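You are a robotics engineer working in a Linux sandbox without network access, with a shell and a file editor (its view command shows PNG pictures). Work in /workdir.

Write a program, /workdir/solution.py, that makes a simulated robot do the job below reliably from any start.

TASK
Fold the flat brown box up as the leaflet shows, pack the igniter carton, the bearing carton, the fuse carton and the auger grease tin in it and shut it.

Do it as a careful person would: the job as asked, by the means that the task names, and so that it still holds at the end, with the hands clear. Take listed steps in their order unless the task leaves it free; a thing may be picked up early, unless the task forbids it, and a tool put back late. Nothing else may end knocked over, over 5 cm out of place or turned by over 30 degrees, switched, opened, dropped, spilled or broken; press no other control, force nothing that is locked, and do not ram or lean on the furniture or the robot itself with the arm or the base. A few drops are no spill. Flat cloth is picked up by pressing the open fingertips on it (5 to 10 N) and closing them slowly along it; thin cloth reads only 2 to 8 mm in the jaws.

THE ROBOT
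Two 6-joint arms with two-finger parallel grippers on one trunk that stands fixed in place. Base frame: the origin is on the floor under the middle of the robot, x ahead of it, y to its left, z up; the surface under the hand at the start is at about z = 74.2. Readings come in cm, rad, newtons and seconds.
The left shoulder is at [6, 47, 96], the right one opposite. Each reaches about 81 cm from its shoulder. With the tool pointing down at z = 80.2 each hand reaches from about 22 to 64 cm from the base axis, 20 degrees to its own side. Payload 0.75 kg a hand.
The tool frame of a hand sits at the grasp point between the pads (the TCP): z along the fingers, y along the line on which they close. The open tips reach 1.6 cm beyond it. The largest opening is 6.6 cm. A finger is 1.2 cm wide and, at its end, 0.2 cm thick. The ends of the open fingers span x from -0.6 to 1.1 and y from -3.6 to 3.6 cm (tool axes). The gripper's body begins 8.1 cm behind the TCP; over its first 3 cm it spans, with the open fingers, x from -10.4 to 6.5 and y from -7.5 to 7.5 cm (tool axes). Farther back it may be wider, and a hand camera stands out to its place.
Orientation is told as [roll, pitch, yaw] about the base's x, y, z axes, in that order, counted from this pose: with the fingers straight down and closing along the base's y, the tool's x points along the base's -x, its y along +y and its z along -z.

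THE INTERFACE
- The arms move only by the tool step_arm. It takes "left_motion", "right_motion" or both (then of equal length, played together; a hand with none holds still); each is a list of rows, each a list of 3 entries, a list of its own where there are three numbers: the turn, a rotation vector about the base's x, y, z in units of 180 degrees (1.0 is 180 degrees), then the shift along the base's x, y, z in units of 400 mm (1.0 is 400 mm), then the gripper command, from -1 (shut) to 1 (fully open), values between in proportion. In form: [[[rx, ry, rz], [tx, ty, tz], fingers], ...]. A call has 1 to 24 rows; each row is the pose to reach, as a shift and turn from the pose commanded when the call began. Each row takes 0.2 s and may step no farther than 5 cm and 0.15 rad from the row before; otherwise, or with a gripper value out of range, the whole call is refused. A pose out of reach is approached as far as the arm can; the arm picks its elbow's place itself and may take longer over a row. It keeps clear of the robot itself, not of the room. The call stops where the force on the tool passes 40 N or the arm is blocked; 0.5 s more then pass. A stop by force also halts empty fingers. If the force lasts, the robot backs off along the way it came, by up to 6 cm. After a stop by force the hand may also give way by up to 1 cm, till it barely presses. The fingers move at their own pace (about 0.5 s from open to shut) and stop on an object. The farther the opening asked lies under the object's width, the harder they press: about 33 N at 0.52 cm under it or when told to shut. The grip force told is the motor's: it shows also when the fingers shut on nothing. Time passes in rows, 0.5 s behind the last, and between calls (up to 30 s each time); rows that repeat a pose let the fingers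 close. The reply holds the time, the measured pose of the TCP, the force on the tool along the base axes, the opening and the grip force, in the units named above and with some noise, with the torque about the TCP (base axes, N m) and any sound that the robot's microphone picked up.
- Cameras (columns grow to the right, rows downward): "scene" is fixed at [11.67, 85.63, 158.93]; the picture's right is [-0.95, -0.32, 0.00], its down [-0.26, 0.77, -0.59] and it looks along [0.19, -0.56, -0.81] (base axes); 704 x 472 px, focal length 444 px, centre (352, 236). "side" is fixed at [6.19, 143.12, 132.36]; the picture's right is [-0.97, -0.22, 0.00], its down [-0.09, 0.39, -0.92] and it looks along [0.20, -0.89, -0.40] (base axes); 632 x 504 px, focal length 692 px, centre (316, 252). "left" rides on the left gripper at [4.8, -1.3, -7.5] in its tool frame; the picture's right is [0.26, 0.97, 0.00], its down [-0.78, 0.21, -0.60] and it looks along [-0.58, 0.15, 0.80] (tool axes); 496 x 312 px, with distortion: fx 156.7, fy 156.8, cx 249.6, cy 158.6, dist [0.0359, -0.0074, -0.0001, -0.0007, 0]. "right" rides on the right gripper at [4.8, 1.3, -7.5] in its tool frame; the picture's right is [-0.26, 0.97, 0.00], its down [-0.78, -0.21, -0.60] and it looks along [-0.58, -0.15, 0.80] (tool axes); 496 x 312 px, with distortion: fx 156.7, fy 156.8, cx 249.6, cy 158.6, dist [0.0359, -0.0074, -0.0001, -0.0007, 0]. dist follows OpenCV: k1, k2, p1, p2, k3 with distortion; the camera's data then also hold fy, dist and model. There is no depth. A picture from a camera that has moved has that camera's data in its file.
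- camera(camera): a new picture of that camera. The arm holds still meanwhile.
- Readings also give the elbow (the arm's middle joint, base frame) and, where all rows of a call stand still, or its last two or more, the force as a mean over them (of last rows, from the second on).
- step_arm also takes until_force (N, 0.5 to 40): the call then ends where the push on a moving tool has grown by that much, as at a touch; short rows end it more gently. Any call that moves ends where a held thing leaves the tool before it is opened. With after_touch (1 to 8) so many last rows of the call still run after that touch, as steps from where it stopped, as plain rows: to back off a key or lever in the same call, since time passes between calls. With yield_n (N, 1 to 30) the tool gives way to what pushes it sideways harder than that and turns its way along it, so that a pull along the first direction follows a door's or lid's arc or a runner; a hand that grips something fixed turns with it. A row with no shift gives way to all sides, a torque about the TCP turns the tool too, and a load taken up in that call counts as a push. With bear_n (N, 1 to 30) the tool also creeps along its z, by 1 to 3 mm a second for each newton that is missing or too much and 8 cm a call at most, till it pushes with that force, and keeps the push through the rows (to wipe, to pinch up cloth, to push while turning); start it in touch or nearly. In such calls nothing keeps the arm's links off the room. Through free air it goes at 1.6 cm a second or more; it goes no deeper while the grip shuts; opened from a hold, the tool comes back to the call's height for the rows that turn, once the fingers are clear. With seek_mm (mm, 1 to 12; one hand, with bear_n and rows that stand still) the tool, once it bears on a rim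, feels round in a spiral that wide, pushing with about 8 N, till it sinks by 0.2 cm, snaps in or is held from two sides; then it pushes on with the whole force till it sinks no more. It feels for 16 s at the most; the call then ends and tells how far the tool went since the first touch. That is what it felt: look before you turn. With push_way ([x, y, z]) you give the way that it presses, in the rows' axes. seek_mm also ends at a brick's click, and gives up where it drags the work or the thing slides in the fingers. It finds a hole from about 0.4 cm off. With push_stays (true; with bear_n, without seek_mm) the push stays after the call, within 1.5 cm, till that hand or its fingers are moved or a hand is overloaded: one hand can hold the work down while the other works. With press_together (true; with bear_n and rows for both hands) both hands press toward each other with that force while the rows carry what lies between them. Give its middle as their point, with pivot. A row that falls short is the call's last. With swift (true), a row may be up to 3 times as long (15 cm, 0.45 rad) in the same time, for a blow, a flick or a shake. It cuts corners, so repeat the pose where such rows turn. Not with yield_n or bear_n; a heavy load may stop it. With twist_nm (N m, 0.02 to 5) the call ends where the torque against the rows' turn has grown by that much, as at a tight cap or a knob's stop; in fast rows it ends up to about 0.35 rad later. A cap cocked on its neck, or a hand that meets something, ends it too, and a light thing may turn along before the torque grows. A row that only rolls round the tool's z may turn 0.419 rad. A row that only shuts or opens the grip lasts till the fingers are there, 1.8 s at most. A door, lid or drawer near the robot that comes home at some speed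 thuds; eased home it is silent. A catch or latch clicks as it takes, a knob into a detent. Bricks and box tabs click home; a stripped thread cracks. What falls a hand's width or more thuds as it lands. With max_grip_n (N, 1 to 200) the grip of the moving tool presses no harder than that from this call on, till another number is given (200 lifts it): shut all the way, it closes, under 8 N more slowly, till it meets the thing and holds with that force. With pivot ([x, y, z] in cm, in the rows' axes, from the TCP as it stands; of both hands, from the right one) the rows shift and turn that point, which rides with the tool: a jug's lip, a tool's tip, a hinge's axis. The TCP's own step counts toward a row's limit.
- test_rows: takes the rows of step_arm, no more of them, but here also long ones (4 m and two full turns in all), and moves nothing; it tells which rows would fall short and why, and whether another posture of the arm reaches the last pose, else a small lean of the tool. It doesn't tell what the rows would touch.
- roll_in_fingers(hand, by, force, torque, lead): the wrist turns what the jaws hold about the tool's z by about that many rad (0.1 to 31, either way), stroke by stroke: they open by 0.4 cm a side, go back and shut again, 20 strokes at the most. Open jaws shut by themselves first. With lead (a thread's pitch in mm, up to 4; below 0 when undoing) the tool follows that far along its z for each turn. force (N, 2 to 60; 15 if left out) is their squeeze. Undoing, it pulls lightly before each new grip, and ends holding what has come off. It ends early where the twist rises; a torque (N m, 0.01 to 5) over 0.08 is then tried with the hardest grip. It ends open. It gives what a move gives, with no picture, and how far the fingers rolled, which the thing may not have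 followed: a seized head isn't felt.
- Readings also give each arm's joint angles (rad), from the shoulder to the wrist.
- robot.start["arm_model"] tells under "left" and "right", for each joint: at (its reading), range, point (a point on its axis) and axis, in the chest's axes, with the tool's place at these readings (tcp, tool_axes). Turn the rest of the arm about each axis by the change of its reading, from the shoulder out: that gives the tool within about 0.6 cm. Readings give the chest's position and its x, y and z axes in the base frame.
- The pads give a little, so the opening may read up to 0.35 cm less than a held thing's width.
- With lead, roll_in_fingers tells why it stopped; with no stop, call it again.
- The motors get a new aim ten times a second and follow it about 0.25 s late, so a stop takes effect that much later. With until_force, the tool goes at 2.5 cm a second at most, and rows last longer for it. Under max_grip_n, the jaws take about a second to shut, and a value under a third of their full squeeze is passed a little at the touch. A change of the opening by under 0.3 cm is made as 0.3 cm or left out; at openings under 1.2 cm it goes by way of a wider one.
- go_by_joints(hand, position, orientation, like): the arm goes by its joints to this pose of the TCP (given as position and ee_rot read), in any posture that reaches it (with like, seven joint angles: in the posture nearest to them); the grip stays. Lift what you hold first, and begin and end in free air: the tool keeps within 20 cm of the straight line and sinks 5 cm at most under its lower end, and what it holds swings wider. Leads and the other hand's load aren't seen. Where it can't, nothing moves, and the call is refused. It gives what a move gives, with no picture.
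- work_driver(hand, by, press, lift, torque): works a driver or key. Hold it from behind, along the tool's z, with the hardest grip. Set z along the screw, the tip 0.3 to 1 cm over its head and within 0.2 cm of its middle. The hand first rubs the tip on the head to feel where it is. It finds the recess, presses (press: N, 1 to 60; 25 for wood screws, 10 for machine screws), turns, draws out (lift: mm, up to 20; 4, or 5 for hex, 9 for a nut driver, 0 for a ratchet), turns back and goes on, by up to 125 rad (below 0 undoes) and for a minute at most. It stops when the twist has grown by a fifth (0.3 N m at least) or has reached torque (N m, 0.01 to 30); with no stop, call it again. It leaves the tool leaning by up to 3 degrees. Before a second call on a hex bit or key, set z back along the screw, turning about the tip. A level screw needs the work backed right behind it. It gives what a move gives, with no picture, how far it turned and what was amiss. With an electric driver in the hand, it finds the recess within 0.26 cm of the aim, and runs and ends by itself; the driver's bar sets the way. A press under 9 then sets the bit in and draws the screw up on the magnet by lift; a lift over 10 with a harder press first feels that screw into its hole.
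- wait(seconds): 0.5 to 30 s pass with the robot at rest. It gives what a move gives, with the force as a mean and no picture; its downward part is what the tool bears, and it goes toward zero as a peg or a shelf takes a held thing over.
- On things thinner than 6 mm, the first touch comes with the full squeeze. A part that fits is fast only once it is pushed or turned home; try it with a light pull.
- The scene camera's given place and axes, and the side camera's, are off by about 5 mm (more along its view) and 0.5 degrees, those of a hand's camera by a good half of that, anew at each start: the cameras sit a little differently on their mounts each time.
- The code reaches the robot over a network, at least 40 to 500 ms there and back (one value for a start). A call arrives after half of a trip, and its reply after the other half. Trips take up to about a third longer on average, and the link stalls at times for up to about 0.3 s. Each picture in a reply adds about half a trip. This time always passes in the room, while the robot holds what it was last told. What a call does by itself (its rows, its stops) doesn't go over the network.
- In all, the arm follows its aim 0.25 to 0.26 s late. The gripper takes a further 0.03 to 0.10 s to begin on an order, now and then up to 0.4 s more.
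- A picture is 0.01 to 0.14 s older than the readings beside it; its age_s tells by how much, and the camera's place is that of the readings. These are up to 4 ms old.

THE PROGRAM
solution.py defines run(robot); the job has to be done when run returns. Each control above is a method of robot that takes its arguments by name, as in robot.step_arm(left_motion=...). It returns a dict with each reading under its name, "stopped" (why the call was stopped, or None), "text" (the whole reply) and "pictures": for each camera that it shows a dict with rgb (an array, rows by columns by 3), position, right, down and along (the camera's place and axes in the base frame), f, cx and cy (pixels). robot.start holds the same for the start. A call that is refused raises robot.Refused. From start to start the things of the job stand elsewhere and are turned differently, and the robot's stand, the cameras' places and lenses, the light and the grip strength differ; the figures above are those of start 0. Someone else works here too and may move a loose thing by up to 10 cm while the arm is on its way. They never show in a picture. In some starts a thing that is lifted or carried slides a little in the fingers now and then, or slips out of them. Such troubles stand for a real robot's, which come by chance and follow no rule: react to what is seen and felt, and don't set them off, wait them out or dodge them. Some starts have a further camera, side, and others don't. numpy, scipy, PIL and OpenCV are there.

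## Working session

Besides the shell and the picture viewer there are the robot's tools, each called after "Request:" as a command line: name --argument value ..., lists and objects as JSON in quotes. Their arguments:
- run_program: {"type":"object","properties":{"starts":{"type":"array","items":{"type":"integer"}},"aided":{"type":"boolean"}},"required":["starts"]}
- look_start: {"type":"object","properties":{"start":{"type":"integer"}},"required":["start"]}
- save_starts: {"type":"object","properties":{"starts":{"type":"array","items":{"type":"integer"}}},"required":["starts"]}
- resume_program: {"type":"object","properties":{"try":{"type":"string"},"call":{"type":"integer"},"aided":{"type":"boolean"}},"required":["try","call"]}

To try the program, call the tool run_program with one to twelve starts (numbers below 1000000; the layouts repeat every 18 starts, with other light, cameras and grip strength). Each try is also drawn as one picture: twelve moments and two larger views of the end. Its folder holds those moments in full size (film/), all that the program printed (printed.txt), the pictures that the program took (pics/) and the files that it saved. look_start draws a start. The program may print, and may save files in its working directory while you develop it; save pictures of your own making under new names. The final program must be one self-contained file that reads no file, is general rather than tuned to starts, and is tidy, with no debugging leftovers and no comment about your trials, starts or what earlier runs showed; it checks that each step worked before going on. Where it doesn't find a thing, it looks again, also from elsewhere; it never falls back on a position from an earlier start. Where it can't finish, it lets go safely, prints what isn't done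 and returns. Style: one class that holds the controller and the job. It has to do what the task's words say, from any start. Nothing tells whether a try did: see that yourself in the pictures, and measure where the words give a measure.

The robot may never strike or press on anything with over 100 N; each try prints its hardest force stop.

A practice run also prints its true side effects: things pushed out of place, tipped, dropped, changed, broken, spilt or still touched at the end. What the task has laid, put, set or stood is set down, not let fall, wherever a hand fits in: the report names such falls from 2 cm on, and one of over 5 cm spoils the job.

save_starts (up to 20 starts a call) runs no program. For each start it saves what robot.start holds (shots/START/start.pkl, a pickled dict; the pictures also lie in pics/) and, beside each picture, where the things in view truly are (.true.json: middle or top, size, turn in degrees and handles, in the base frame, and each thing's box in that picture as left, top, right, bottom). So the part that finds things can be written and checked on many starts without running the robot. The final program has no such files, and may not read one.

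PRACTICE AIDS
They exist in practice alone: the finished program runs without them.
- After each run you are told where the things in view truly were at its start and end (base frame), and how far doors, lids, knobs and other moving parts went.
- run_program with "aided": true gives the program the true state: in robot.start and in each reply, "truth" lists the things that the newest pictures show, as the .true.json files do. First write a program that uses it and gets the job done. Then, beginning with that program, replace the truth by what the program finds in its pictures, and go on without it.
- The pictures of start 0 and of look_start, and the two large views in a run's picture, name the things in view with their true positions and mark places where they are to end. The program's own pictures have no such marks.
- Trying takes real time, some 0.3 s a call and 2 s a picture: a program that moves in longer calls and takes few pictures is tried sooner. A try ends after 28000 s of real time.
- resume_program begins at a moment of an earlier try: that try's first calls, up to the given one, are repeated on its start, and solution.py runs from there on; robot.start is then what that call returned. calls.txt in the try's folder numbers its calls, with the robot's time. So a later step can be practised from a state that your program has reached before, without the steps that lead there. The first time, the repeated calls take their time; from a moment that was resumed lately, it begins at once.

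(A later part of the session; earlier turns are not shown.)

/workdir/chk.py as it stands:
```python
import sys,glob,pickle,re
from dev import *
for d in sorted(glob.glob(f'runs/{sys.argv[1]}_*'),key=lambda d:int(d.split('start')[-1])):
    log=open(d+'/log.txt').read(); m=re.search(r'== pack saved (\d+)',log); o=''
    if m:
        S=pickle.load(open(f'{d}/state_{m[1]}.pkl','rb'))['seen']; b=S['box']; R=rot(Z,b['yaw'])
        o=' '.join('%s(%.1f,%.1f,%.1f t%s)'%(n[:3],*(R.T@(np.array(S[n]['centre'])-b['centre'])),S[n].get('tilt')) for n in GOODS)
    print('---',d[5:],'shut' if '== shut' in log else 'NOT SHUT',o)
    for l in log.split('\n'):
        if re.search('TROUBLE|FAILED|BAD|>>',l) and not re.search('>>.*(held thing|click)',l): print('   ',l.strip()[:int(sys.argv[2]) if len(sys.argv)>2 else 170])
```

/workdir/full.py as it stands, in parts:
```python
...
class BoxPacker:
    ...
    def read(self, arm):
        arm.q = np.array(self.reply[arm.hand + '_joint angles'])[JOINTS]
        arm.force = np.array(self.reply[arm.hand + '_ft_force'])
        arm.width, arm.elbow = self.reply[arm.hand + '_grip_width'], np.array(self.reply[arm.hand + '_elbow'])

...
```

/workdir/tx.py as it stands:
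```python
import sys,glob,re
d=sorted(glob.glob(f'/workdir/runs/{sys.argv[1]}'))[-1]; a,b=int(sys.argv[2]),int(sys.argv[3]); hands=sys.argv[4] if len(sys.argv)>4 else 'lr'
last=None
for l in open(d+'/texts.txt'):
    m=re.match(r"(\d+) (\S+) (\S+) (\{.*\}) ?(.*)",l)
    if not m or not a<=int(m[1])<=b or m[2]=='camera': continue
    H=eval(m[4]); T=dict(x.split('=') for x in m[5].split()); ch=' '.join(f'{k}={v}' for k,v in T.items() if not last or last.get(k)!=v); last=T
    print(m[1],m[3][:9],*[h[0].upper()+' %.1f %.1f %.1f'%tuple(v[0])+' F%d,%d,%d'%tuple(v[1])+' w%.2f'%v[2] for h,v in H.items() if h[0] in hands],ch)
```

```bash
cd /workdir; python3 chk.py 081 200; cat runs/081_*/free.txt | awk '{print $3,$4}' | sort -rn | head -8; echo; cat runs/081_*/free.txt | awk '{print $4,$3}' | sort -rn | head -5
```

```text
--- 081_start110 shut ign(-2.5,4.6,1.3 t0) bea(5.8,3.7,1.2 t0) fus(-3.3,-3.1,1.2 t0) aug(4.0,-2.9,1.3 t0)
    TROUBLE 143 the far side slipped from the fingers ['step:1256', 'break_side:1183'] x=31.8 y=8.2 yaw=1.86 fS=31.4
    >> 377 stopped in row 2 (left hand): the force on the tool passed its limit at 40 N (the readings are from after the stop); the commanded pose is now the measured one
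--- 081_start112 shut ign(-2.8,4.3,1.3 t0) bea(6.2,3.5,1.2 t0) fus(-3.4,-2.9,1.2 t0) aug(4.0,-2.8,1.3 t0)
    >> 288 stopped in row 2 (left hand): the force on the tool passed its limit at 40 N (the readings are from after the stop); the commanded pose is now the measured one
--- 081_start120 shut ign(-2.7,4.4,1.3 t0) bea(6.1,3.4,1.2 t0) fus(-3.5,-3.2,1.2 t0) aug(4.4,-2.4,1.3 t0)
    >> MISS 581 bearing carton z79.1 [ 52.36 -25.34  90.  ] None [52.7, -25.2, 75.2]
    >> MISS 603 fuse carton z79.2 [ 27.04 -27.4  180.  ] None [27.5, -27.2, 75.2]
    >> MISS 609 fuse carton z79.2 [ 27.2 -27.4 180. ] None [27.5, -27.2, 75.2]
--- 081_start121 shut ign(-2.6,4.7,1.3 t0) bea(6.0,3.8,1.2 t0) fus(-3.3,-3.1,1.2 t0) aug(3.8,-3.1,1.3 t0)
    >> MISS 16 bearing carton z78.9 [ 37.98 -11.95 159.44] None [31.8, -13.6, 75.2]
    >> MISS 46 auger grease tin z78.9 [ 47.92  -3.08 180.  ] None [48.5, -3.1, 75.3]
    >> MISS 52 auger grease tin z79.1 [47.89 -3.03 90.  ] None [48.5, -3.1, 75.3]
    >> MISS 611 fuse carton z79.2 [ 39.91 -21.91   8.53] None [40.4, -22.1, 75.2]
    >> MISS 617 fuse carton z79.0 [ 39.9  -21.83   9.46] None [40.4, -22.1, 75.2]
--- 081_start122 shut ign(-2.3,4.4,1.3 t0) bea(5.8,3.5,1.2 t0) fus(-3.6,-2.9,1.2 t0) aug(4.0,-2.7,1.3 t0)
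--- 081_start123 shut ign(-2.8,4.1,1.3 t0) bea(5.8,3.6,1.2 t0) fus(-3.5,-3.2,1.2 t0) aug(3.7,-3.0,1.3 t0)
    >> MISS 560 bearing carton z79.3 [ 34.92 -22.9   90.  ] None [34.7, -23.1, 75.2]
    >> MISS 582 fuse carton z79.1 [ 27.22 -22.96 180.  ] None [27.0, -23.1, 75.2]
    >> MISS 588 fuse carton z79.0 [ 27.32 -22.9  180.  ] None [27.0, -23.1, 75.2]
--- 081_start124 shut ign(-2.8,4.7,1.3 t0) bea(5.8,3.5,1.2 t0) fus(-3.6,-2.9,1.2 t0) aug(4.0,-3.0,1.3 t0)
--- 081_start125 shut ign(-2.9,4.5,1.3 t0) bea(5.9,4.1,1.2 t0) fus(-3.3,-2.9,1.2 t0) aug(4.0,-2.7,1.3 t0)
    >> 175 right hand out of reach, approached as far as the arm can: row 1 (row 1: the arm would meet the robot's body; short by 0.8 cm and 0.017 rad)
    >> MISS 547 igniter carton z79.3 [ 27.28 -35.04 180.  ] None [27.0, -35.3, 75.3]
    >> MISS 553 igniter carton z79.2 [ 27.26 -35.14 180.  ] None [27.0, -35.3, 75.3]
    >> MISS 592 fuse carton z79.2 [ 27.58 -29.1  180.  ] None [27.4, -29.4, 75.2]
--- 081_start126 shut ign(-2.8,4.6,1.3 t0) bea(6.1,3.6,1.2 t0) fus(-3.4,-3.1,1.2 t0) aug(4.0,-2.9,1.3 t0)
--- 081_start127 NOT SHUT 
    TROUBLE 300 the right hand has come down on something ['close_front:1414', 'click_tabs:1408', 'move:343'] x=35.5 y=8.3 FW=34 WT=46 IW=81.8 fS=90.7 fFE=88.5 fBE=-9.4 nS=90 nFE=90.7 nBE=-10
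    FAILED RuntimeError('rolling the front wall over did not succeed') ['fold_front:1422', 'attempt:1649']
--- 081_start128 shut ign(-2.9,4.6,1.3 t0) bea(6.2,3.6,1.2 t0) fus(-3.4,-3.0,1.2 t0) aug(3.7,-3.1,1.3 t0)
    #642 approach BAD 34.0 -4.1 -3.6 e[0.4 0.2 0.4] q=0.62
--- 081_start129 shut ign(-2.7,4.5,1.3 t0) bea(5.6,3.8,1.2 t0) fus(-3.5,-3.0,1.2 t0) aug(4.1,-2.9,1.3 t0)
    >> MISS 16 fuse carton z79.0 [ 35.57 -19.81 176.99] None [35.3, -20.1, 75.2]
    >> MISS 22 fuse carton z79.0 [ 35.56 -19.83 176.19] None [35.3, -20.1, 75.2]
    >> 206 right hand out of reach, approached as far as the arm can: row 1 (row 1: the arm would meet the robot's body; short by 1.0 cm and 0.017 rad)
    >> 211 stopped in row 2 (right hand): the force on the tool passed its limit at 40 N (the readings are from after the stop); the commanded pose is now the measured one
    TROUBLE 211 stopped in row 2 (right hand): the force on the tool passed its limit at 40 N (the reading ['step:1256', 'break_side:1187', 'let_go:1165', 'move:339', 'play:66', 'play:382'] x=39.3 y=4.6 y
    >> 228 right hand out of reach, approached as far as the arm can: row 1 (row 1: the arm would meet the robot's body; short by 0.4 cm and 0.017 rad)
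    >> 231 stopped in row 2 (left hand): the force on the tool passed its limit at 43 N (the readings are from after the stop); the commanded pose is now the measured one
    TROUBLE 231 stopped in row 2 (left hand): the force on the tool passed its limit at 43 N (the readings ['step:1256', 'break_side:1180', 'move:339', 'play:66', 'play:382'] x=39.1 y=4.6 yaw=-2.93 fS=86.
    >> MISS 649 bearing carton z79.2 [ 34.8  -22.22   0.  ] None [34.6, -22.6, 75.2]
    >> MISS 671 fuse carton z78.9 [ 27.04 -22.9  180.  ] None [26.8, -23.3, 75.2]
    >> MISS 677 fuse carton z79.1 [ 27.02 -22.84 180.  ] None [26.8, -23.3, 75.2]
    #716 approach BAD 33.7 -4.1 -2.4 e[0.3 0.3 0.5] q=0.37 LF=60~3
1.63 -2.9
1.59 1.9
1.58 1.3
1.48 2.1
1.43 2.0
1.43 1.0
1.43 -2.5
1.42 1.1

5.6 0.03
3.4 -0.26
3.3 0.4
3.3 -0.05
3.2 0.23
```

```bash
cd /workdir && cat src/5_front*.py
```

```text
class Part:
    # ---------------------------------------------------------------- the ears and the front wall
    def hold_floor(self, hand, v, R, push=15):
        """Hold the box down with shut fingertips on its floor."""
        def hold():
            return {hand: self.spot((0, v, CARD), R, grip=0, push=-push * Z)}

        self.approach(hold, gaps=(3, 0.7), height=7, max_grip_n=200)
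        self.bear(**hold())

    def bend_ear(self, name):
        """Walk an ear round with the outer finger, then squeeze it toward its side wall with the inner one."""
        m, e = 1 if 'far' in name else -1, 1 if 'back' in name else -1
        hand, top = ('left', 163) if e > 0 else ('right', 158)

        def finger(angle, which, width=None, gap=0., height=0.8, push=0, reach=4.3):
            c, s = cs(angle)
            out, tilt = vec(m * c, e * s, 0), np.interp(angle, [0, 40], [10, 0])
            crease = vec(m * 10.2, e * 9.35, height + tilt / 9)
            point = crease + reach * vec(-m * s, e * c, 0) + (0.55 * abs(s) + 0.15 + gap) * out
            if width is None:
                width = 10.3 - m * point[0] + np.interp(angle, [45, 70, 100, 140], [0.3, 1.4, 1.4, 0])
            return self.spot(point, tool(-90 * e, -24 * e, m * tilt), which * m * X, width, width, -push * out)

        start = np.clip(self.angle(name) - (3 if m > 0 else 10), -90, -10 if m > 0 else -25)
        before = self.box[:3].copy()
        self.approach(lambda: {hand: finger(start, 1, 6, 1.6)}, gaps=(4.5, 0), height=7)
        self.expect(name, 60, 40)
        walk = [finger(angle, 1, np.interp(angle, [30, 80], [6, 4]), push=4) for angle in np.linspace(start, 100, 11)]
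        self.move(**{hand: walk + [finger(70, 1, 3), finger(50, 1, 3, 0.5), finger(40, 1, 3, 2, reach=6.6)]}, step=1.5)
        self.move(**{hand: [finger(40, -1, 3, 2, reach=6.6), finger(40, -1, 3, 0.6)]
                     + [finger(angle, -1, push=3) for angle in np.linspace(50, 125, 7)]}, step=1.5)
        self.move(**{hand: [finger(angle, -1) for angle in np.linspace(133, top, 4)]}, step=1.5, dwell=5)
        reached = m * self.tip(hand)[0] > 7.5
        self.move(**{hand: [finger(angle, -1) for angle in (150, 135, 120, 100)]
                     + [finger(80, -1, 5.6, 1, height) for height in (0.8, 7)]}, step=1.5)
        self.expect(name, 83, 30)
        self.look(hand)
        if not reached or not self.stands_at(before, (1, 1, 4)):
            self.expect(name, 20, 45)
            raise RuntimeError(f'the box gave way to the {name}')

    def fold_ears(self, which, y):
        """Turn the front or the back ears in, with the box brought to about y."""
        names = [f'{end} {which} ear' for end in ('far', 'near')]
        holder = ('left', 4, tool(-90, -32)) if which == 'front' else ('right', -2, tool(0, 25))

        def bend_both():
            place = self.station(35.7, y, 1.5, 2)
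            if which == 'front':
                self.carry('left', self.far_wall, place)
            else:
                self.bring(place)
            self.hold_floor(*holder)
            for name in names:
                if self.angle(name) < 60:
                    self.bend_ear(name)
                    if self.angle(name) > 60:
                        self.expect(name, 85, 0)
            self.move(**{holder[0]: self.here(holder[0], 7 * Z)}, free=holder[:1])

        self.attempt(f'folding the {which} ears', bend_both, lambda: min(map(self.angle, names)) > 60, 4)

    def front_slope(self):
        return self.angle('front') + (self.angle('rim') + self.angle('inner')) / 2

    def lift_front(self):
        """Tilt the blank by a side wall, get a finger under the front panels and bend them up."""
        def wall(grip, tilt=0, push=0):
            height = 2.8 + 36.4 * np.tan(np.radians(tilt))
            return self.spot((10.35, -1, height), tool(90, -25 - tilt), grip=grip, push=-push * Z)

        def finger(angle, push=0, gap=0):
            (c, s), lean = cs(angle), np.interp(angle, [12, 60], [35, 20])
            point = (5.5, -9.15 - 10.4 * c + 2 * cs(lean + 3)[1] - gap, 0.15 + 10.4 * s - 2 * cs(lean + 3)[0])
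            return self.spot(point, tool(0, lean), -Y, 5, 5, push * vec(0, s, c))

        self.approach(lambda: {'left': wall(3.5), 'right': finger(10, gap=3.5)}, gaps=(4, 0))
        self.move(wall(0), max_grip_n=25, dwell=4)
        self.move(wall(0, 3.5))
        self.move(right=finger(10), step=1)
        self.move(wall(0, 0, 12))
        self.move(right=[finger(angle, 4) for angle in np.linspace(10, 75, 10)[1:]], step=2)
        self.move(right=[finger(angle) for angle in (60, 45, 30)] + [finger(25, gap=4)], step=2)
        self.move(wall(3), dwell=3)
        self.move(self.here('left', 5 * Z))
        for name, angle, doubt in (('front', 30, 12), ('rim', 0, 3), ('inner', 0, 4)):
            self.expect(name, angle, doubt)
        self.look(*HANDS)

    def roll_front(self):
        """Push the front wall upright, and with one finger behind it roll its inner wall over with the other."""
        fresh = self.angle('rim') + self.angle('inner') < 50

        def low(angle, gap=0):
            c, s = cs(angle)
            return self.spot((0, -9.45 - 10 * c - gap, 10 * s - 1.65), tool(0, 28), Y, 1.5, 1.5, (0, 4 * (gap == 0), 0))

        def roll(angle, grip=None):
            (c, s), (c2, s2) = cs(angle), cs(min(0.7 * angle, 90))
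            lean = min(28 if fresh else 10, np.interp(angle, [90, 115, 135, 160], [28, 24, 13, 0]))
            r = np.interp(angle, [90, 125, 160, 180], [3.6, 4.1, 4.1, 3.8])
            v, height = -9.15 + 0.68 * s2 + r * s - 0.15 * c, 5.05 + 0.68 * c2 + r * c + 0.15 * s
            width = np.interp(angle, [0, 40, 70], [1.5, 0.8, 0.1]) + (v + 9.3) / cs(lean)[0]
            force = np.interp(angle, [0, 30, 110, 140, 170, 180], [3, 5, 7, 10, 10, 4])
            push = force * (vec(0, c, -s) if angle < 90 else -Z)
            return self.spot((0, v, height), tool(0, lean), Y, width, width if grip is None else grip, push)

        def behind(v, height, width=OPEN):
            return self.spot((0, v, height), tool(0, 10), -Y, width, width, (0, 5 * (v > -10), 0))

        if fresh:
            self.approach(lambda: {'right': low(self.front_slope(), 3)}, gaps=(4, 0), height=11)
            self.move(right=[low(angle) for angle in np.linspace(self.front_slope(), 85, 6)] + [roll(0)], step=1.5)
            self.move(right=[roll(angle) for angle in range(10, 91, 10)], step=1)
        else:
            self.approach(lambda: {'right': behind(-15, 2.8)}, gaps=(5, 0), height=11)
            self.move(right=[behind(-11.3, 2.8), behind(-9.5, 4.3), behind(-9.5, 4.3, 4.7)], step=1)
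        for name, angle, doubt in (('front', 60, 20), ('rim', 50, 20), ('inner', 65, 25)):
            self.expect(name, angle, doubt)
        for first, last in ((100, 130), (140, 150), (160, 160), (170, 170), (180, 180)):
            self.move(right=[roll(angle) for angle in range(first, last + 1, 10)], step=1)

    def click_tabs(self):
        """Squeeze the double wall shut, then stroke down it with a light grip till its tabs click into their slots."""
        def jaws(height, grip=None, push=0):
            return self.spot((0, -8.8, height), tool(0), grip=grip, push=-push * Z)

        def finger(height, push=0):
            return self.spot((0, -8.45, height), tool(-60), grip=0, push=-push * Z)

        if self.arms['right'].grip > 3:
            self.approach(lambda: {'right': jaws(1.6, 4)}, gaps=(5, 0), height=8)
        for squeeze in (8, 6, 11):
            self.move(right=self.here('right', grip=0), max_grip_n=200, dwell=3)
            if self.arms['right'].width > 1.5:
                raise RuntimeError('the inner wall is caught')
            self.move(right=self.here('right'), max_grip_n=squeeze, dwell=2)
            foot = self.here('right', (0.4 - self.tip('right')[2]) * Z)
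            self.move(right=changed(foot, push=-10 * Z), step=0.3, dwell=3)
            self.move(right=self.here('right', 0.3 * Z, 2.6), dwell=2)
            if self.clicks > 1:
                return
            self.move(right=jaws(6.8), max_grip_n=200, free=['right'])
            self.move(right=finger(6.5), free=['right'])
            self.bear(right=finger(5.3, 20))
            self.move(right=finger(6.8))
            if self.clicks > 1:
                return
            self.move(right=[jaws(6.8, 4), jaws(1.6)], free=['right'])

    def close_front(self):
        self.hold_floor('left', 4, tool(90, -32), 18)
        if self.angle('front') < 83:
            self.roll_front()
        self.click_tabs()
        for name, angle in (('front', 90), ('rim', 80), ('inner', 100)):
            self.expect(name, angle, 4 if self.clicks > 1 else 20)
        self.back_off()
        self.look(*HANDS)

    def fold_front(self):
        self.attempt('lifting the front wall', self.lift_front, lambda: self.front_slope() > 20)
        self.attempt('rolling the front wall over', self.close_front,
                     lambda: self.angle('front') > 83 and self.clicks > 0, 4)
        for name, angle in (('front', 90), ('rim', 82), ('inner', 98), ('far side', 90), ('near side', 90),
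                            ('far front ear', 90), ('near front ear', 90)):
            self.expect(name, angle, 0)

    def front_wall(self, grip, height=2.5, tilt=0, push=0):
        """The right hand's hold on the finished front wall, by which it may tip the box toward itself."""
        c, s = cs(tilt)
        point = (0, -9.3 + 0.5 * c - height * s, 0.5 * s + height * c)
        return self.spot(point, tool(0, 1 + tilt), grip=grip, push=-push * Z)

    def bring(self, place):
        """Slide the box to a place by its front wall; the hand leans out where an upright one cannot reach."""
        if self.stretch('right', self.front_wall(0)) > EASY_REACH:
            self.carry('right', lambda grip: self.spot((-4, -8.8, 2.8), tool(0, 1, 30), grip=grip), place)
        self.carry('right', self.front_wall, place)
```

```bash
cd /workdir && sed -n '/front_ears saved/,$p' runs/081_start127/log.txt | cut -c1-200 | head -70; python3 tx.py 081_start127 262 345 r
```

```text
== front_ears saved 247 clock 390.2 real 581
#266 lift_front 35.1 8.1 -1.2 e[-0.2 -0.1 -0.2] q=0.98 FW=30
   >> 281 stopped in row 5 (right hand): the held thing left the tool; the commanded pose is now the measured one
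   >> 284 stopped in row 2 (right hand): the held thing left the tool; the commanded pose is now the measured one
   >> 287 stopped in row 2 (right hand): the held thing left the tool; the commanded pose is now the measured one
   >> 288 stopped in row 1 (right hand): the held thing left the tool; the commanded pose is now the measured one
   >> 289 stopped in row 1 (right hand): the held thing left the tool; the commanded pose is now the measured one
TROUBLE 300 the right hand has come down on something ['close_front:1414', 'click_tabs:1408', 'move:343'] x=35.5 y=8.3 FW=34 WT=46 IW=81.8 fS=90.7 fFE=88.5 fBE=-9.4 nS=90 nFE=90.7 nBE=-10
#309 recover 35.4 9.5 0.0 e[-0.  -0.1  0. ] q=0.98 FW=19 WT=33~8 IW=70~8
#366 close_front 35.1 9.0 0.0 e[-0.  -0.2  0. ] q=0.98 WT=29~7(26) IW=55~7(59)
#423 close_front 34.7 8.7 0.1 e[-0.2 -0.1  0.1] q=0.98 WT=34~7(26)
#480 close_front 34.4 8.4 0.2 e[-0.1 -0.2  0.2] q=0.98 IW=52~6(59)
FAILED RuntimeError('rolling the front wall over did not succeed') ['fold_front:1422', 'attempt:1649']
x=34.5 y=8.6 FW=17.7 WT=25.9 IW=59.3 fS=82.1 fFE=83.8 fBE=-9.4 nS=83 nFE=86.4 nBE=-9.9
262 play R -1.0 -11.9 21.9 F-1,0,-3 w6.55 x=35.3 y=8.2 yaw=-1.07 FW=29.1 fS=82.9 fFE=84 fBE=-9.4 nS=80.5 nFE=86.5 nBE=-10
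267 play R -0.5 -12.4 22.2 F2,2,-1 w6.55 
271 play R -0.7 -12.6 22.3 F0,0,-2 w6.55 
272 play R -0.7 -12.6 22.3 F-1,-1,-3 w6.55 x=35.4 y=8.1 fS=82.8
273 play R -0.6 -12.6 22.3 F0,1,-2 w6.55 
274 play R 0.3 -21.1 7.5 F0,0,2 w1.46 
278 play R 0.1 -21.1 3.6 F1,0,1 w1.46 
279 play R -0.1 -9.1 9.2 F-3,-5,0 w1.42 y=8.2 FW=87.3 WT=5.9 IW=5.1 fS=81.8 fFE=89.1 nFE=89
280 play R -0.1 -4.7 5.9 F-4,-5,12 w5.08 FW=91.5 WT=59.4 IW=22.2 fS=83.4 fFE=102 nS=83.2 nFE=103
281 play R -0.3 -5.5 1.8 F2,4,2 w4.21 FW=87.4 WT=58.3 IW=83.3 fS=86.4 fFE=89.3 nS=86.4 nFE=89.3
282 play R -0.3 -5.4 1.9 F-2,-1,0 w4.23 y=7.9 FW=86.7 WT=55.4 IW=81.1 fFE=89.2 nFE=89.2
283 play R -0.2 -6.4 1.6 F-4,-5,2 w3.01 x=35.5 y=8 FW=88.4 WT=51.6 IW=99.6 fS=86.6 fFE=89.4 nS=86.6 nFE=89.4
284 play R 0.0 -7.1 1.4 F1,2,6 w1.73 x=35.6 y=8.2 FW=89.5 WT=55.3 IW=112 fS=87.2 fFE=89.6 nS=87.2 nFE=89.6
285 play R -0.0 -7.0 1.4 F-3,-4,3 w2.57 y=8.1 FW=88.9 WT=52.3 IW=106 fS=87 fFE=89.5 nS=87 nFE=89.5
286 play R -0.0 -7.6 1.4 F2,3,-3 w1.80 FW=89.5 WT=54.2 IW=112 fS=87.3 fFE=89.6 nS=87.3 nFE=89.6
287 play R 0.0 -8.1 1.6 F-1,-2,0 w1.24 y=8.2 FW=90.4 WT=53.2 IW=120 fS=87.8 fFE=89.8 nS=87.8 nFE=89.8
288 play R 0.1 -8.2 1.6 F1,2,0 w1.21 WT=54.4
289 play R 0.0 -8.1 1.6 F1,1,0 w1.19 FW=90.3 WT=55.5 IW=119
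290 play R -0.0 -8.1 1.7 F0,4,-6 w1.04 FW=90.5 WT=54.7 IW=122 fFE=90 nFE=90
291 play R 0.1 -8.1 1.9 F3,5,0 w0.79 FW=90.6 WT=57.5 nS=87.9
292 play R 0.1 -8.1 1.9 F2,5,-1 w0.88 FW=90.5 WT=58.3 IW=121 fS=87.9
293 play R 0.3 -8.1 0.7 F0,1,9 w0.92 y=8.3 WT=60 IW=120
294 play R 0.2 -8.3 0.6 F2,4,-5 w2.65 FW=89.8 WT=52.5 IW=116 fS=87.8 fFE=89.6 nS=87.8 nFE=89.6
295 play R 0.5 -8.3 7.9 F0,0,-3 w2.61 x=35.5 FW=51.2 WT=32.4 IW=70.9 fS=82.8 fFE=84 nS=83.7 nFE=86.6
296 play R -0.1 -8.3 6.8 F-1,-2,1 w0.00 IW=71.1 nS=83.6
297 play R -0.1 -8.4 5.7 F0,2,8 w0.00 FW=46.4 WT=35.1 IW=84.3 fS=86.3 fFE=86.9 nS=85.8 nFE=88.6
298 play R -0.1 -8.6 5.2 F5,5,19 w0.00 FW=43.4 WT=35.8 IW=89 fS=90.7 fFE=87.4 nS=90.3 nFE=88.9
299 play R 0.1 -8.4 7.0 F2,2,-2 w0.00 FW=42.8 WT=32.4 IW=71 fS=82.8 fFE=84 nS=83.7 nFE=86.5
300 play R 0.3 -8.8 4.5 F-10,-15,28 w4.18 FW=34 WT=46 IW=81.8 fS=90.7 fFE=88.5 nS=90 nFE=90.7
301 play R 0.2 -9.2 1.9 F0,-3,4 w4.01 x=35.4 y=9.2 FW=2.9 WT=47.2 IW=108 BW=-1.3 fS=82.8 fFE=84 nS=83.7 nFE=86.4 tilt=1
302 play R 0.3 -9.1 4.6 F0,1,-3 w5.53 y=9.6 FW=18.5 WT=32.3 IW=70.7 fFE=83.9 nS=83.6
303 play R 0.4 -9.2 4.7 F1,2,-2 w5.53 
304 play R 0.4 -9.9 12.9 F0,1,-3 w5.53 
305 play R -0.8 -12.0 22.0 F4,6,0 w6.61 
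310 play R -1.0 -13.6 22.0 F2,4,-1 w6.61 
314 play R -1.0 -13.6 22.0 F2,3,0 w6.61 
315 play R -1.0 -13.6 22.1 F2,4,-1 w6.61 x=35.5 y=9.5 FW=18.6
316 play R -1.0 -13.6 22.1 F3,3,0 w6.61 
317 play R -0.1 -15.0 8.2 F2,1,2 w6.61 
321 play R -0.2 -15.1 2.9 F0,1,2 w6.61 
322 play R -0.1 -8.9 4.5 F3,5,-1 w4.70 FW=28.6 WT=32.1 IW=70.8 fS=82.5 fFE=84 nS=83.4 nFE=86.7
323 play R -0.2 -5.9 1.1 F0,0,5 w4.19 FW=9.4 WT=28.8 IW=65 nFE=86.6
324 play R -0.2 -6.6 0.7 F-3,-2,4 w3.10 FW=9.9
325 play R -0.2 -7.2 0.3 F-2,-3,4 w2.47 FW=10.3
326 play R -0.3 -7.8 0.4 F4,10,1 w1.73 FW=11.7
327 play R -0.1 -8.7 0.6 F4,7,-2 w1.12 FW=17.9
328 play R -0.0 -8.7 0.8 F0,0,-2 w0.00 FW=18.5
329 play R 0.1 -8.7 1.0 F1,0,-2 w0.00 
330 play R 0.2 -8.6 0.3 F-1,-1,14 w0.00 FW=18.4
331 play R -0.0 -8.5 0.8 F3,4,-3 w2.59 FW=16.4 IW=63.8 fFE=83.9 nFE=86.5
332 play R 0.1 -8.8 6.8 F-1,0,-2 w2.59 FW=18.4 WT=28.7 IW=63.4
333 play R 0.3 -8.4 6.6 F-4,-6,0 w0.00 
334 play R -0.2 -8.9 4.3 F1,1,1 w0.00 
335 play R -1.1 -10.2 1.5 F1,1,2 w0.00 FW=17.3
336 play R 0.1 -8.7 6.7 F1,0,-3 w0.00 FW=18.4 WT=28.5 IW=62.9
337 play R 0.1 -9.1 1.6 F0,2,2 w4.00 FW=13.1 WT=28.3
338 play R 0.0 -9.2 1.4 F2,2,2 w0.00 FW=18.4
339 play R -0.0 -9.4 1.2 F1,1,1 w0.00 
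340 play R -0.1 -9.5 0.4 F0,-1,18 w0.00 FW=10.1
341 play R -0.1 -9.4 0.8 F-1,-1,-3 w2.59 FW=15.1 IW=62.7
342 play R 0.1 -8.7 6.6 F2,1,-3 w2.59 FW=18.4 WT=28.2 IW=62.1
343 play R -0.1 -8.5 6.5 F-5,-6,0 w0.00 
344 play R -0.2 -8.9 4.5 F1,0,2 w0.00 
345 play R -1.0 -10.2 1.6 F1,1,1 w0.00 
```

```bash
cd /workdir && cat > fr.py <<'EOF'
import sys,glob,re
for d in sorted(sum([glob.glob(f'runs/{a}_*') for a in sys.argv[1:]],[])):
    try: L=[dict(x.split('=') for x in l.split('}')[-1].split()) for l in open(d+'/texts.txt') if 'step_arm' in l]
    except: continue
    g=lambda T,k:float(T.get(k,0))
    i=next((i for i,T in enumerate(L) if g(T,'FW')>80),None)
    if i is None: continue
    print(d[5:],'before fS %.1f nS %.1f fFE %.0f nFE %.0f FW %.0f |'%tuple(g(L[i-1],k) for k in('fS','nS','fFE','nFE','FW')),' '.join('%.0f/%.0f'%(g(T,'WT'),g(T,'IW')) for T in L[i+1:i+4]),'ears %.0f %.0f sides %.0f %.0f'%tuple(g(L[i+1],k) for k in('fFE','nFE','fS','nS')))
EOF
python3 fr.py 073 074 075 076 081; cat src/4_sides*.py
```

```text
073_start1 before fS 86.7 nS 84.2 fFE 84 nFE 84 FW 29 | 75/13 97/38 98/58 ears 94 94 sides 86 86
073_start10 before fS 82.5 nS 89.4 fFE 87 nFE 86 FW 31 | 81/13 98/46 98/61 ears 94 89 sides 87 89
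073_start11 before fS 83.0 nS 86.9 fFE 84 nFE 85 FW 30 | 81/13 98/43 97/62 ears 94 92 sides 88 88
073_start12 before fS 83.7 nS 89.1 fFE 84 nFE 85 FW 30 | 78/13 98/42 97/61 ears 95 90 sides 87 88
073_start2 before fS 87.1 nS 82.7 fFE 84 nFE 84 FW 30 | 76/14 97/42 97/61 ears 93 94 sides 86 86
073_start5 before fS 87.3 nS 83.3 fFE 85 nFE 84 FW 31 | 81/13 98/38 97/59 ears 92 94 sides 88 87
073_start6 before fS 86.6 nS 84.5 fFE 85 nFE 84 FW 29 | 80/13 97/46 97/61 ears 94 94 sides 87 87
073_start8 before fS 85.2 nS 83.7 fFE 84 nFE 84 FW 30 | 81/14 98/42 98/58 ears 95 95 sides 88 88
074_start13 before fS 82.8 nS 82.3 fFE 84 nFE 83 FW 31 | 59/25 98/38 97/60 ears 97 97 sides 83 84
074_start15 before fS 86.9 nS 82.7 fFE 83 nFE 84 FW 31 | 78/14 97/42 97/61 ears 94 94 sides 87 87
074_start16 before fS 83.2 nS 81.1 fFE 85 nFE 85 FW 29 | 74/18 97/40 97/61 ears 93 93 sides 86 86
074_start17 before fS 86.7 nS 85.0 fFE 84 nFE 86 FW 29 | 79/13 97/40 98/61 ears 93 93 sides 87 87
074_start4 before fS 86.9 nS 84.7 fFE 85 nFE 85 FW 29 | 75/13 95/47 97/62 ears 92 94 sides 87 86
074_start9 before fS 87.0 nS 84.5 fFE 85 nFE 85 FW 31 | 74/13 98/37 98/58 ears 93 96 sides 87 86
075_start13 before fS 89.8 nS 90.8 fFE 90 nFE 90 FW 90 | 79/100 79/101 79/101 ears 90 90 sides 90 91
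076_start18 before fS 85.8 nS 86.8 fFE 85 nFE 85 FW 30 | 81/13 98/38 97/60 ears 94 91 sides 87 88
076_start19 before fS 84.2 nS 81.7 fFE 84 nFE 84 FW 28 | 75/16 98/38 97/61 ears 96 96 sides 86 86
076_start20 before fS 87.6 nS 83.7 fFE 84 nFE 85 FW 30 | 73/13 98/38 98/58 ears 97 98 sides 86 86
076_start21 before fS 87.7 nS 83.5 fFE 84 nFE 84 FW 31 | 79/13 97/43 98/61 ears 92 93 sides 87 87
076_start22 before fS 86.9 nS 85.2 fFE 83 nFE 85 FW 30 | 77/13 97/42 97/61 ears 93 93 sides 86 86
076_start23 before fS 85.9 nS 83.7 fFE 84 nFE 86 FW 30 | 74/13 98/39 98/60 ears 97 97 sides 86 86
076_start24 before fS 87.0 nS 82.4 fFE 84 nFE 84 FW 29 | 68/16 98/39 98/58 ears 99 99 sides 85 85
076_start25 before fS 87.8 nS 84.9 fFE 85 nFE 85 FW 29 | 78/13 98/41 97/62 ears 92 96 sides 88 87
076_start26 before fS 85.6 nS 84.1 fFE 84 nFE 85 FW 29 | 86/13 98/48 97/61 ears 93 93 sides 88 88
076_start27 before fS 87.7 nS 83.4 fFE 84 nFE 84 FW 30 | 77/14 97/39 98/59 ears 93 94 sides 87 86
076_start28 before fS 86.7 nS 85.2 fFE 85 nFE 84 FW 31 | 79/13 97/42 97/61 ears 91 93 sides 87 87
076_start29 before fS 85.5 nS 83.4 fFE 85 nFE 85 FW 30 | 83/13 98/45 98/60 ears 95 95 sides 88 88
081_start110 before fS 84.7 nS 84.7 fFE 84 nFE 84 FW 30 | 78/14 98/40 97/61 ears 95 95 sides 87 87
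081_start112 before fS 82.8 nS 81.9 fFE 84 nFE 85 FW 30 | 67/22 97/44 97/61 ears 96 96 sides 85 85
081_start120 before fS 82.0 nS 82.3 fFE 83 nFE 84 FW 30 | 71/14 98/41 98/59 ears 103 101 sides 86 86
081_start121 before fS 87.6 nS 83.2 fFE 84 nFE 85 FW 31 | 80/13 98/40 97/60 ears 93 93 sides 87 87
081_start122 before fS 83.3 nS 85.7 fFE 84 nFE 85 FW 29 | 78/14 97/42 97/62 ears 95 95 sides 87 87
081_start123 before fS 87.0 nS 86.1 fFE 83 nFE 84 FW 30 | 78/13 97/43 97/61 ears 94 93 sides 87 87
081_start124 before fS 82.3 nS 84.5 fFE 85 nFE 86 FW 29 | 70/20 97/41 97/60 ears 97 97 sides 86 86
081_start125 before fS 83.3 nS 84.3 fFE 85 nFE 85 FW 30 | 67/14 98/36 98/58 ears 96 96 sides 84 84
081_start126 before fS 87.2 nS 83.0 fFE 84 nFE 85 FW 30 | 76/13 98/38 98/60 ears 96 97 sides 87 87
081_start127 before fS 82.8 nS 80.5 fFE 84 nFE 86 FW 29 | 59/22 58/83 55/81 ears 102 103 sides 83 83
081_start128 before fS 87.2 nS 84.4 fFE 84 nFE 84 FW 29 | 82/13 97/45 97/61 ears 93 93 sides 88 88
081_start129 before fS 87.2 nS 85.1 fFE 83 nFE 83 FW 31 | 77/13 97/40 98/61 ears 92 92 sides 86 86
class Part:
    # ---------------------------------------------------------------- shifting the box
    def station(self, x, y, clearance, stiff=0.4, box=None):
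        """A place near x and y that keeps the box off the leaflet; stiff weighs a retreat toward the robot."""
        points = self.shape(np.r_[0, 0, 0, (self.box if box is None else box)[3:]])[0]
        points = points[(points[:, 0] > 9) & (points[:, 2] < TABLE + 1)][::3]

        def cost(place):
            crowding = clearance + inside(self.leaflet, points @ rot(Z, place[2]).T + place).max()
            retreat = x + 0.1 * abs(place[2]) - place[0]
            return 3 * max(0, crowding) + stiff * max(0, retreat) + np.abs(place - (x, y, 0)) @ (0.3, 0.2, 0.06)

        return min((vec(x + dx, y + dy, yaw) for dx in np.arange(-4, 1.3, 0.25) for dy in range(-4, 3, 2)
                    for yaw in range(-6, 13, 2) if dy + yaw / 3 <= 1), key=cost)

    def stands_at(self, place, within=(2, 2, 7)):
        return np.all(np.abs(place - self.box[:3]) < within)

    def drag(self, place):
        """Slide the flat blank under the fingertips; the right hand joins in where it can reach."""
        def point(v):
            return vec(np.clip(31 - self.box[0] + v * cs(self.box[2])[1], 0, 8), v, CARD)

        def fingers(points, push=0, rise=0):
            return {hand: self.spot(at + rise * Z, tool(0) if hand == 'left' else tool(90, 25), grip=0, push=-push * Z)
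                    for hand, at in points.items()}

        for patience in np.linspace(1, 2.5, 8):
            if self.stands_at(place, patience * vec(0.7, 1.5, 3)):
                return
            both = self.reaches('right', fingers({'right': point(-12)}, rise=-1)['right'])
            points = {'left': point(19), 'right': point(-12)} if both else {'left': point(4)}
            self.approach(lambda: fingers(points), gaps=(3, 0.7), max_grip_n=200)
            gap, yaw = place - self.box[:3], self.box[2]
            self.bear(**fingers(points, 11))
            points = {hand: self.tip(hand) for hand in points}
            self.box[:2] += 1.05 * gap[:2] + 0.3 * unit(gap[:2] + 1e-6)
            self.box[2] += both * (gap[2] + np.clip(gap[2], -2, 2))
            self.move(**fingers(points, 11), step=2)
            self.move(**fingers(points, rise=4))
            self.box[:3] = place if both else np.r_[place[:2], yaw / 2]
            self.doubt[:3] = 1 + np.abs(gap) / 5 + (0, 0, 8 * (not both))
            self.look(*HANDS, tune=True)
        raise RuntimeError('the flat box does not slide into place')

    def carry(self, hand, hold, place):
        """Slide the box to a place by a wall, at the waypoint hold(grip)."""
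        for _ in range(3):
            if self.stands_at(place, (0.45, 1.2, 2.5)):
                return
            self.approach(lambda: {hand: hold(4.5)}, gaps=(4, 0), height=7, max_grip_n=200)
            self.move(**{hand: hold(0)}, dwell=3)
            self.box[:3] = place
            self.move(**{hand: hold(0)}, step=2)
            self.move(**{hand: hold(4.5)}, dwell=2)
            self.move(**{hand: self.raised(hold(4.5), 4)})
            self.look(*HANDS)

    def far_wall(self, grip):
        """The left hand's hold on the far side wall, leaning in and away from what stands beyond."""
        return self.spot((9.45, 2, 2.6), tool(90, -22, 16), grip=grip)

    # ---------------------------------------------------------------- the sides
    def break_side(self, end, slant):
        """Lift a flat side: both hands pinch from its edge to the floor, take a deeper hold in turn and bend it."""
        m = 1 if end == 'far' else -1
        pivots = {'left': vec(m * 9.1, 6, CARD), 'right': vec(m * 9.1, -6, CARD)}
        leans = {'left': ([0], [0]), 'right': ([9, 42], [25, 17 if m > 0 else 25])}

        def pinch(hands, tilt, width=None, rise=0., grip=None):
            push = np.interp(tilt, [9, 24, 42], [19, 14, 12]) * (rise == 0)
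            return {hand: self.spot(pivots[hand] + rise * Z, tool(90, np.interp(tilt, *leans[hand]), m * tilt), -m * X,
                                    width or self.arms[hand].width, grip, -push * Z) for hand in hands}

        def shut(hands, force):
            self.bear(**pinch(hands, slant, OPEN))
            pivots.update({hand: self.tip(hand) for hand in hands})
            self.move(**pinch(hands, slant, 6.0, grip=4.1), max_grip_n=force, dwell=5)

        def let_go(hand, tilt):
            self.move(**pinch([hand], tilt, rise=0.1), dwell=0)
            self.move(**pinch([hand], tilt, OPEN, 0.1, OPEN), dwell=2)

        def check(least):
            if max(self.arms[hand].width for hand in HANDS) < least:
                raise RuntimeError(f'the {end} side slipped from the fingers')

        if m < 0:
            self.carry('left', self.far_wall, self.stations['near'])
        self.approach(lambda: pinch(HANDS, slant, OPEN, grip=OPEN))
        self.expect(end + ' side', 15, 15)
        shut(HANDS, 9)
        check(5.2)
        self.move(**pinch(HANDS, 5), swing=0.04)
        for hand in sorted(HANDS, key=lambda hand: self.arms[hand].width):
            check(5.0)
            self.move(**pinch([hand], 5, OPEN, grip=OPEN), dwell=2)
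            shut([hand], 11 if hand == 'left' else 13)
        for tilt in (9, 24):
            check(4.3)
            self.move(**pinch(HANDS, tilt), swing=0.05)
            for hand in HANDS:
                pivots[hand] = vec(m * (14.7 - self.arms[hand].width), pivots[hand][1], self.tip(hand)[2])
        let_go('left', 24)
        leans['left'] = [0], [-12]
        self.move(**pinch(['left'], 22, OPEN))
        self.move(**pinch(['right'], 42), swing=0.05)
        let_go('right', 42)
        self.move(*([pinch([hand], 0, OPEN, rise)[hand] for rise in (0.3, 8)] for hand in HANDS))
        self.look(*HANDS)

    def sweep_side(self, end):
        """With the floor held down, bend a side far enough over for it to spring back upright."""
        m, name = 1 if end == 'far' else -1, end + ' side'

        def hold():
            return self.spot((0, 5, CARD), tool(-90, -35), grip=0, push=-15 * Z)

        def finger(u, height, push=(0, 0, 0)):
            R = tool(90, 28, m * np.interp(u, [10, 15], [0, 2]))
            return self.spot((m * u, -4.5, height), R, m * X, OPEN, OPEN, push)

        def beside():
            c, s = cs(self.angle(name))
            return finger(11.35 + 4.93 * c, max(0.2, 4.93 * s - 1.8))

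        def bend(angle, push=0):
            c, s = cs(angle)
            r, drop = np.interp(angle, [80, 120], [4.93, 4.0]), np.interp(angle, [80, 120], [1.6, 0])
            return finger(10.15 + r * c + 0.15 * s, max(0.2 + 0.05 * push, 0.15 + r * s - 0.15 * c - drop),
                          (-m * push * (s if angle > 90 else 1), 0, push * min(c, 0)))

        def short():
            u, _, height = self.tip('right')
            return self.overbend - np.degrees(np.arctan2(height - 0.15, m * u - 10.15))

        self.approach(lambda: {'left': hold(), 'right': beside()}, max_grip_n=200)
        self.bear(left=hold())
        self.move(right=beside(), dwell=2)
        start, top = self.angle(name), 150
        self.expect(name, 70, 25)
        self.move(right=bend(start, 6), step=0.5)
        self.move(right=[bend(angle, 6) for angle in np.linspace(start, top, int(top - start) // 6 + 2)[1:]], step=0.7)
        for _ in range(2 if m > 0 else 1):
            if short() > (1.5 if m > 0 else 3):
                top = min(top + (1.5 if m > 0 else 1.1) * short(), 172)
                self.move(right=bend(top, 6), step=0.5)
        self.move(right=self.anchored('right', bend(top, 11)), dwell=0)
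        for _ in range(4):
            self.call('wait', seconds=2)
            if short() < -3:
                break
        self.move(right=[bend(135), bend(115), finger(13, 7)])
        self.move(left=self.here('left', 3 * Z))
        self.expect(name, 85, 10)
        ears = end + ' front ear', end + ' back ear'
        for ear in ears:
            self.expect(ear, -15, 14)
        self.look(*HANDS)
        for ear in ears:
            self.expect(ear, min(map(self.angle, ears)), 6)
        if self.angle(name) > 65:
            self.overbend += np.clip((87.5 - self.angle(name)) / 0.7, -8, 8)

    def fold_side(self, end):
        """Stand a side wall up; each new pinch on a flat side is made at another slant."""
        name, slants, self.overbend = end + ' side', [-3, -1.5, -4.5, -2, -3.5, -2.5], 147

        def step():
            if self.angle(name) > 17:
                self.sweep_side(end)
            else:
                self.break_side(end, slants.pop())

        self.attempt(f'folding the {name}', step, lambda: self.angle(name) > 82, len(slants))
```

```bash
cd /workdir && cat > sd.py <<'EOF'
import sys,glob,re
for d in sorted(sum([glob.glob(f'runs/{a}_*') for a in sys.argv[1:]],[])):
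    L=[(int(l.split()[0]),l.split()[1],dict(x.split('=') for x in l.split('}')[-1].split())) for l in open(d+'/texts.txt')]
    log=open(d+'/log.txt').read(); o=[]
    for k in('fS','nS'):
        v=[float(T.get(k,0)) for _,_,T in L]; i=0
        while i<len(v):
            if v[i]>125:
                j=next(j for j in range(i,len(v)) if v[j]<100); w=sum(n=='wait' for _,n,_ in L[i:j])
                m=next((m for m in re.finditer(r'#(\d+) sweep_side (.*)',log) if int(m[1])>L[j][0]),None); e=m and re.search(k+r'=(\d+)',m[2])
                o.append('%s max %.0f w%d -> %.1f est %s'%(k,max(v[i:j]),w,v[min(j+5,len(v)-1)],e and e[1])); i=j
            i+=1
        f=next((i for i,(_,_,T) in enumerate(L) if float(T.get('FW',0))>80),1); o.append('(%.1f)'%v[f-1])
    print(d[5:],' '.join(o))
EOF
python3 sd.py 074 076 081
```

```text
074_start13 fS max 146 w4 -> 82.5 est 84 (82.8) nS max 146 w4 -> 84.0 est 83 (82.3)
074_start15 fS max 146 w4 -> 86.6 est 87 (86.9) nS max 146 w4 -> 83.9 est 85 (82.7)
074_start16 fS max 147 w4 -> 82.9 est 85 (83.2) nS max 147 w4 -> 83.9 est 85 (81.1)
074_start17 fS max 145 w4 -> 86.4 est 87 (86.7) nS max 147 w4 -> 85.7 est 86 (85.0)
074_start4 fS max 146 w4 -> 86.6 est 88 (86.9) nS max 147 w4 -> 85.6 est 86 (84.7)
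074_start9 fS max 147 w4 -> 86.7 est 88 (87.0) nS max 147 w4 -> 85.7 est 87 (84.5)
076_start18 fS max 146 w4 -> 85.5 est 87 (85.8) nS max 151 w2 -> 89.0 est 90 (86.8)
076_start19 fS max 142 w4 -> 83.9 est 86 (84.2) nS max 148 w4 -> 84.6 est 85 (81.7)
076_start20 fS max 147 w4 -> 87.3 est 89 (87.6) nS max 148 w4 -> 84.9 est 86 (83.7)
076_start21 fS max 147 w4 -> 87.4 est 89 (87.7) nS max 150 w1 -> 85.5 est 86 (83.5)
076_start22 fS max 146 w4 -> 86.7 est 88 (86.9) nS max 150 w2 -> 87.5 est 87 (85.2)
076_start23 fS max 145 w4 -> 85.7 est 88 (85.9) nS max 146 w4 -> 84.6 est 83 (83.7)
076_start24 fS max 146 w4 -> 86.8 est 88 (87.0) nS max 147 w4 -> 83.9 est 84 (82.4)
076_start25 fS max 147 w4 -> 87.6 est 89 (87.8) nS max 150 w1 -> 86.4 est 88 (84.9)
076_start26 fS max 144 w4 -> 85.4 est 87 (85.6) nS max 149 w4 -> 85.8 est 87 (84.1)
076_start27 fS max 147 w4 -> 87.4 est 89 (87.7) nS max 146 w4 -> 84.5 est 86 (83.4)
076_start28 fS max 145 w4 -> 86.4 est 88 (86.7) nS max 146 w4 -> 86.8 est 87 (85.2)
076_start29 fS max 144 w4 -> 85.2 est 87 (85.5) nS max 148 w4 -> 85.2 est 86 (83.4)
081_start110 fS max 143 w4 -> 84.5 est 86 (84.7) nS max 148 w4 -> 86.4 est 87 (84.7)
081_start112 fS max 146 w4 -> 82.6 est 84 (82.8) nS max 146 w4 -> 84.0 est 83 (81.9)
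081_start120 fS max 147 w4 -> 81.7 est 83 (82.0) nS max 146 w4 -> 84.7 est 85 (82.3)
081_start121 fS max 147 w4 -> 87.4 est 89 (87.6) nS max 147 w4 -> 84.1 est 84 (83.2)
081_start122 fS max 147 w4 -> 83.0 est 85 (83.3) nS max 149 w4 -> 87.2 est 88 (85.7)
081_start123 fS max 146 w4 -> 86.7 est 88 (87.0) nS max 150 w3 -> 88.8 est 90 (86.1)
081_start124 fS max 145 w4 -> 82.0 est 84 (82.3) nS max 147 w4 -> 84.6 est 86 (84.5)
081_start125 fS max 146 w4 -> 83.0 est 85 (83.3) nS max 146 w4 -> 84.9 est 83 (84.3)
081_start126 fS max 146 w4 -> 86.9 est 88 (87.2) nS max 146 w4 -> 84.0 est 85 (83.0)
081_start127 fS max 146 w4 -> 82.5 est 84 (82.8) nS max 146 w4 -> 83.4 est 84 (80.5)
081_start128 fS max 146 w4 -> 86.9 est 89 (87.2) nS max 148 w4 -> 86.1 est 87 (84.4)
081_start129 fS max 146 w4 -> 87.0 est 88 (87.2) nS max 150 w3 -> 88.7 est 88 (85.1)
```

```bash
cd /workdir && for r in 081_start127 081_start126 081_start120; do n=$(grep -n "wait" runs/$r/texts.txt | head -1 | cut -d: -f2 | cut -d' ' -f1); echo $r; python3 tx.py $r $((n-5)) $((n+6)) r; done; grep -n "" runs/081_start127/calls.txt | sed -n '1,1p'
```

```text
081_start127
112 play R 14.6 -4.4 0.9 F11,5,-1 w6.61 x=33 y=7.4 yaw=1.86 fS=26.1
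113 play R 7.3 -4.7 2.8 F6,1,11 w6.61 x=32.9 yaw=1.07 fS=140 fFE=-10.6 fBE=-10.5
114 play R 7.2 -4.7 2.5 F4,-3,16 w6.61 fS=144 fFE=-19.4 fBE=-19.3
115 play R 7.2 -4.6 2.3 F3,-2,17 w6.61 fS=146 fFE=-26.2 fBE=-26.2
116 play R 7.1 -4.7 2.6 F2,2,2 w6.61 fS=143 fFE=-22.5 fBE=-22.4
117 step R 7.2 -4.8 2.7 F3,1,2 w6.61 fS=142 fFE=-18.9 fBE=-18.9
118 step R 7.2 -4.8 2.7 F2,1,4 w6.61 fS=141 fFE=-17.5 fBE=-17.5
119 step R 7.2 -4.8 2.8 F3,0,3 w6.61 fFE=-16.7 fBE=-16.6
120 step R 7.2 -4.7 2.8 F2,0,3 w6.61 fFE=-16.1 fBE=-16
121 play R 12.8 -4.5 7.1 F-4,-5,0 w6.61 fS=82.6 fFE=-9.4 fBE=-9.4
122 play R 12.9 -4.5 7.2 F-5,-4,0 w6.61 x=32.7 y=7.7 fS=82.5
123 play R -1.6 -12.2 21.8 F3,3,-1 w6.61 
081_start126
161 play R 14.5 -4.3 0.9 F9,4,-1 w6.60 x=32.2 y=7.3 yaw=-1.07 fS=28.1
162 play R 7.2 -4.5 2.7 F5,0,12 w6.60 x=32.1 yaw=-1.86 fS=140 fFE=-10.4 fBE=-10.4
163 play R 7.2 -4.5 2.5 F3,-4,14 w6.60 fS=143 fFE=-17.8 fBE=-17.8
164 play R 7.2 -4.4 2.2 F2,-5,17 w6.60 fS=146 fFE=-25.1 fBE=-25.1
165 play R 7.2 -4.4 2.3 F-2,-4,12 w6.57 fFE=-27.7 fBE=-27.7
166 step R 7.2 -4.4 2.3 F-3,-5,14 w6.57 
167 step R 7.2 -4.4 2.2 F-2,-4,13 w6.57 
168 step R 7.3 -4.4 2.2 F-2,-4,14 w6.57 
169 step R 7.3 -4.4 2.2 F-1,-3,12 w6.57 
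170 play R 12.9 -4.4 7.0 F-4,-5,0 w6.57 fS=87 fFE=-13 fBE=-13
171 play R 12.9 -4.4 7.0 F-3,-4,0 w6.57 x=31.9 y=7.5 fS=86.9
172 play R -0.6 -12.1 22.0 F3,4,-1 w6.57 
081_start120
152 play R 14.7 -4.3 1.0 F10,5,-2 w6.59 x=33.4 y=6.8 fS=25.5
153 play R 7.2 -4.5 2.9 F6,3,10 w6.59 x=33.3 fS=140 fFE=-9.9 fBE=-9.9
154 play R 7.1 -4.6 2.6 F3,-1,18 w6.59 fS=144 fFE=-19.8 fBE=-19.8
155 play R 7.0 -4.5 2.5 F-1,-6,18 w6.59 fS=147 fFE=-27.9 fBE=-27.9
156 play R 7.0 -4.6 2.9 F2,-1,1 w6.59 fS=142 fFE=-20.2 fBE=-20.2
157 step R 7.1 -4.6 2.9 F2,-1,2 w6.59 fS=141 fFE=-17.7 fBE=-17.6
158 step R 7.1 -4.6 3.0 F2,-2,2 w6.59 fFE=-16.6 fBE=-16.6
159 step R 7.1 -4.6 3.0 F2,-1,3 w6.59 fS=140 fFE=-15.8 fBE=-15.8
160 step R 7.1 -4.6 3.0 F2,0,2 w6.59 fFE=-15.3 fBE=-15.3
161 play R 13.0 -4.4 7.3 F-5,-4,1 w6.59 fS=81.8 fFE=-10 fBE=-10
162 play R 13.0 -4.4 7.1 F-5,-4,0 w6.59 x=33.1 y=7 fS=81.7
163 play R -1.3 -12.2 21.6 F4,4,0 w6.59 
1:1 3.2 s step_arm
```

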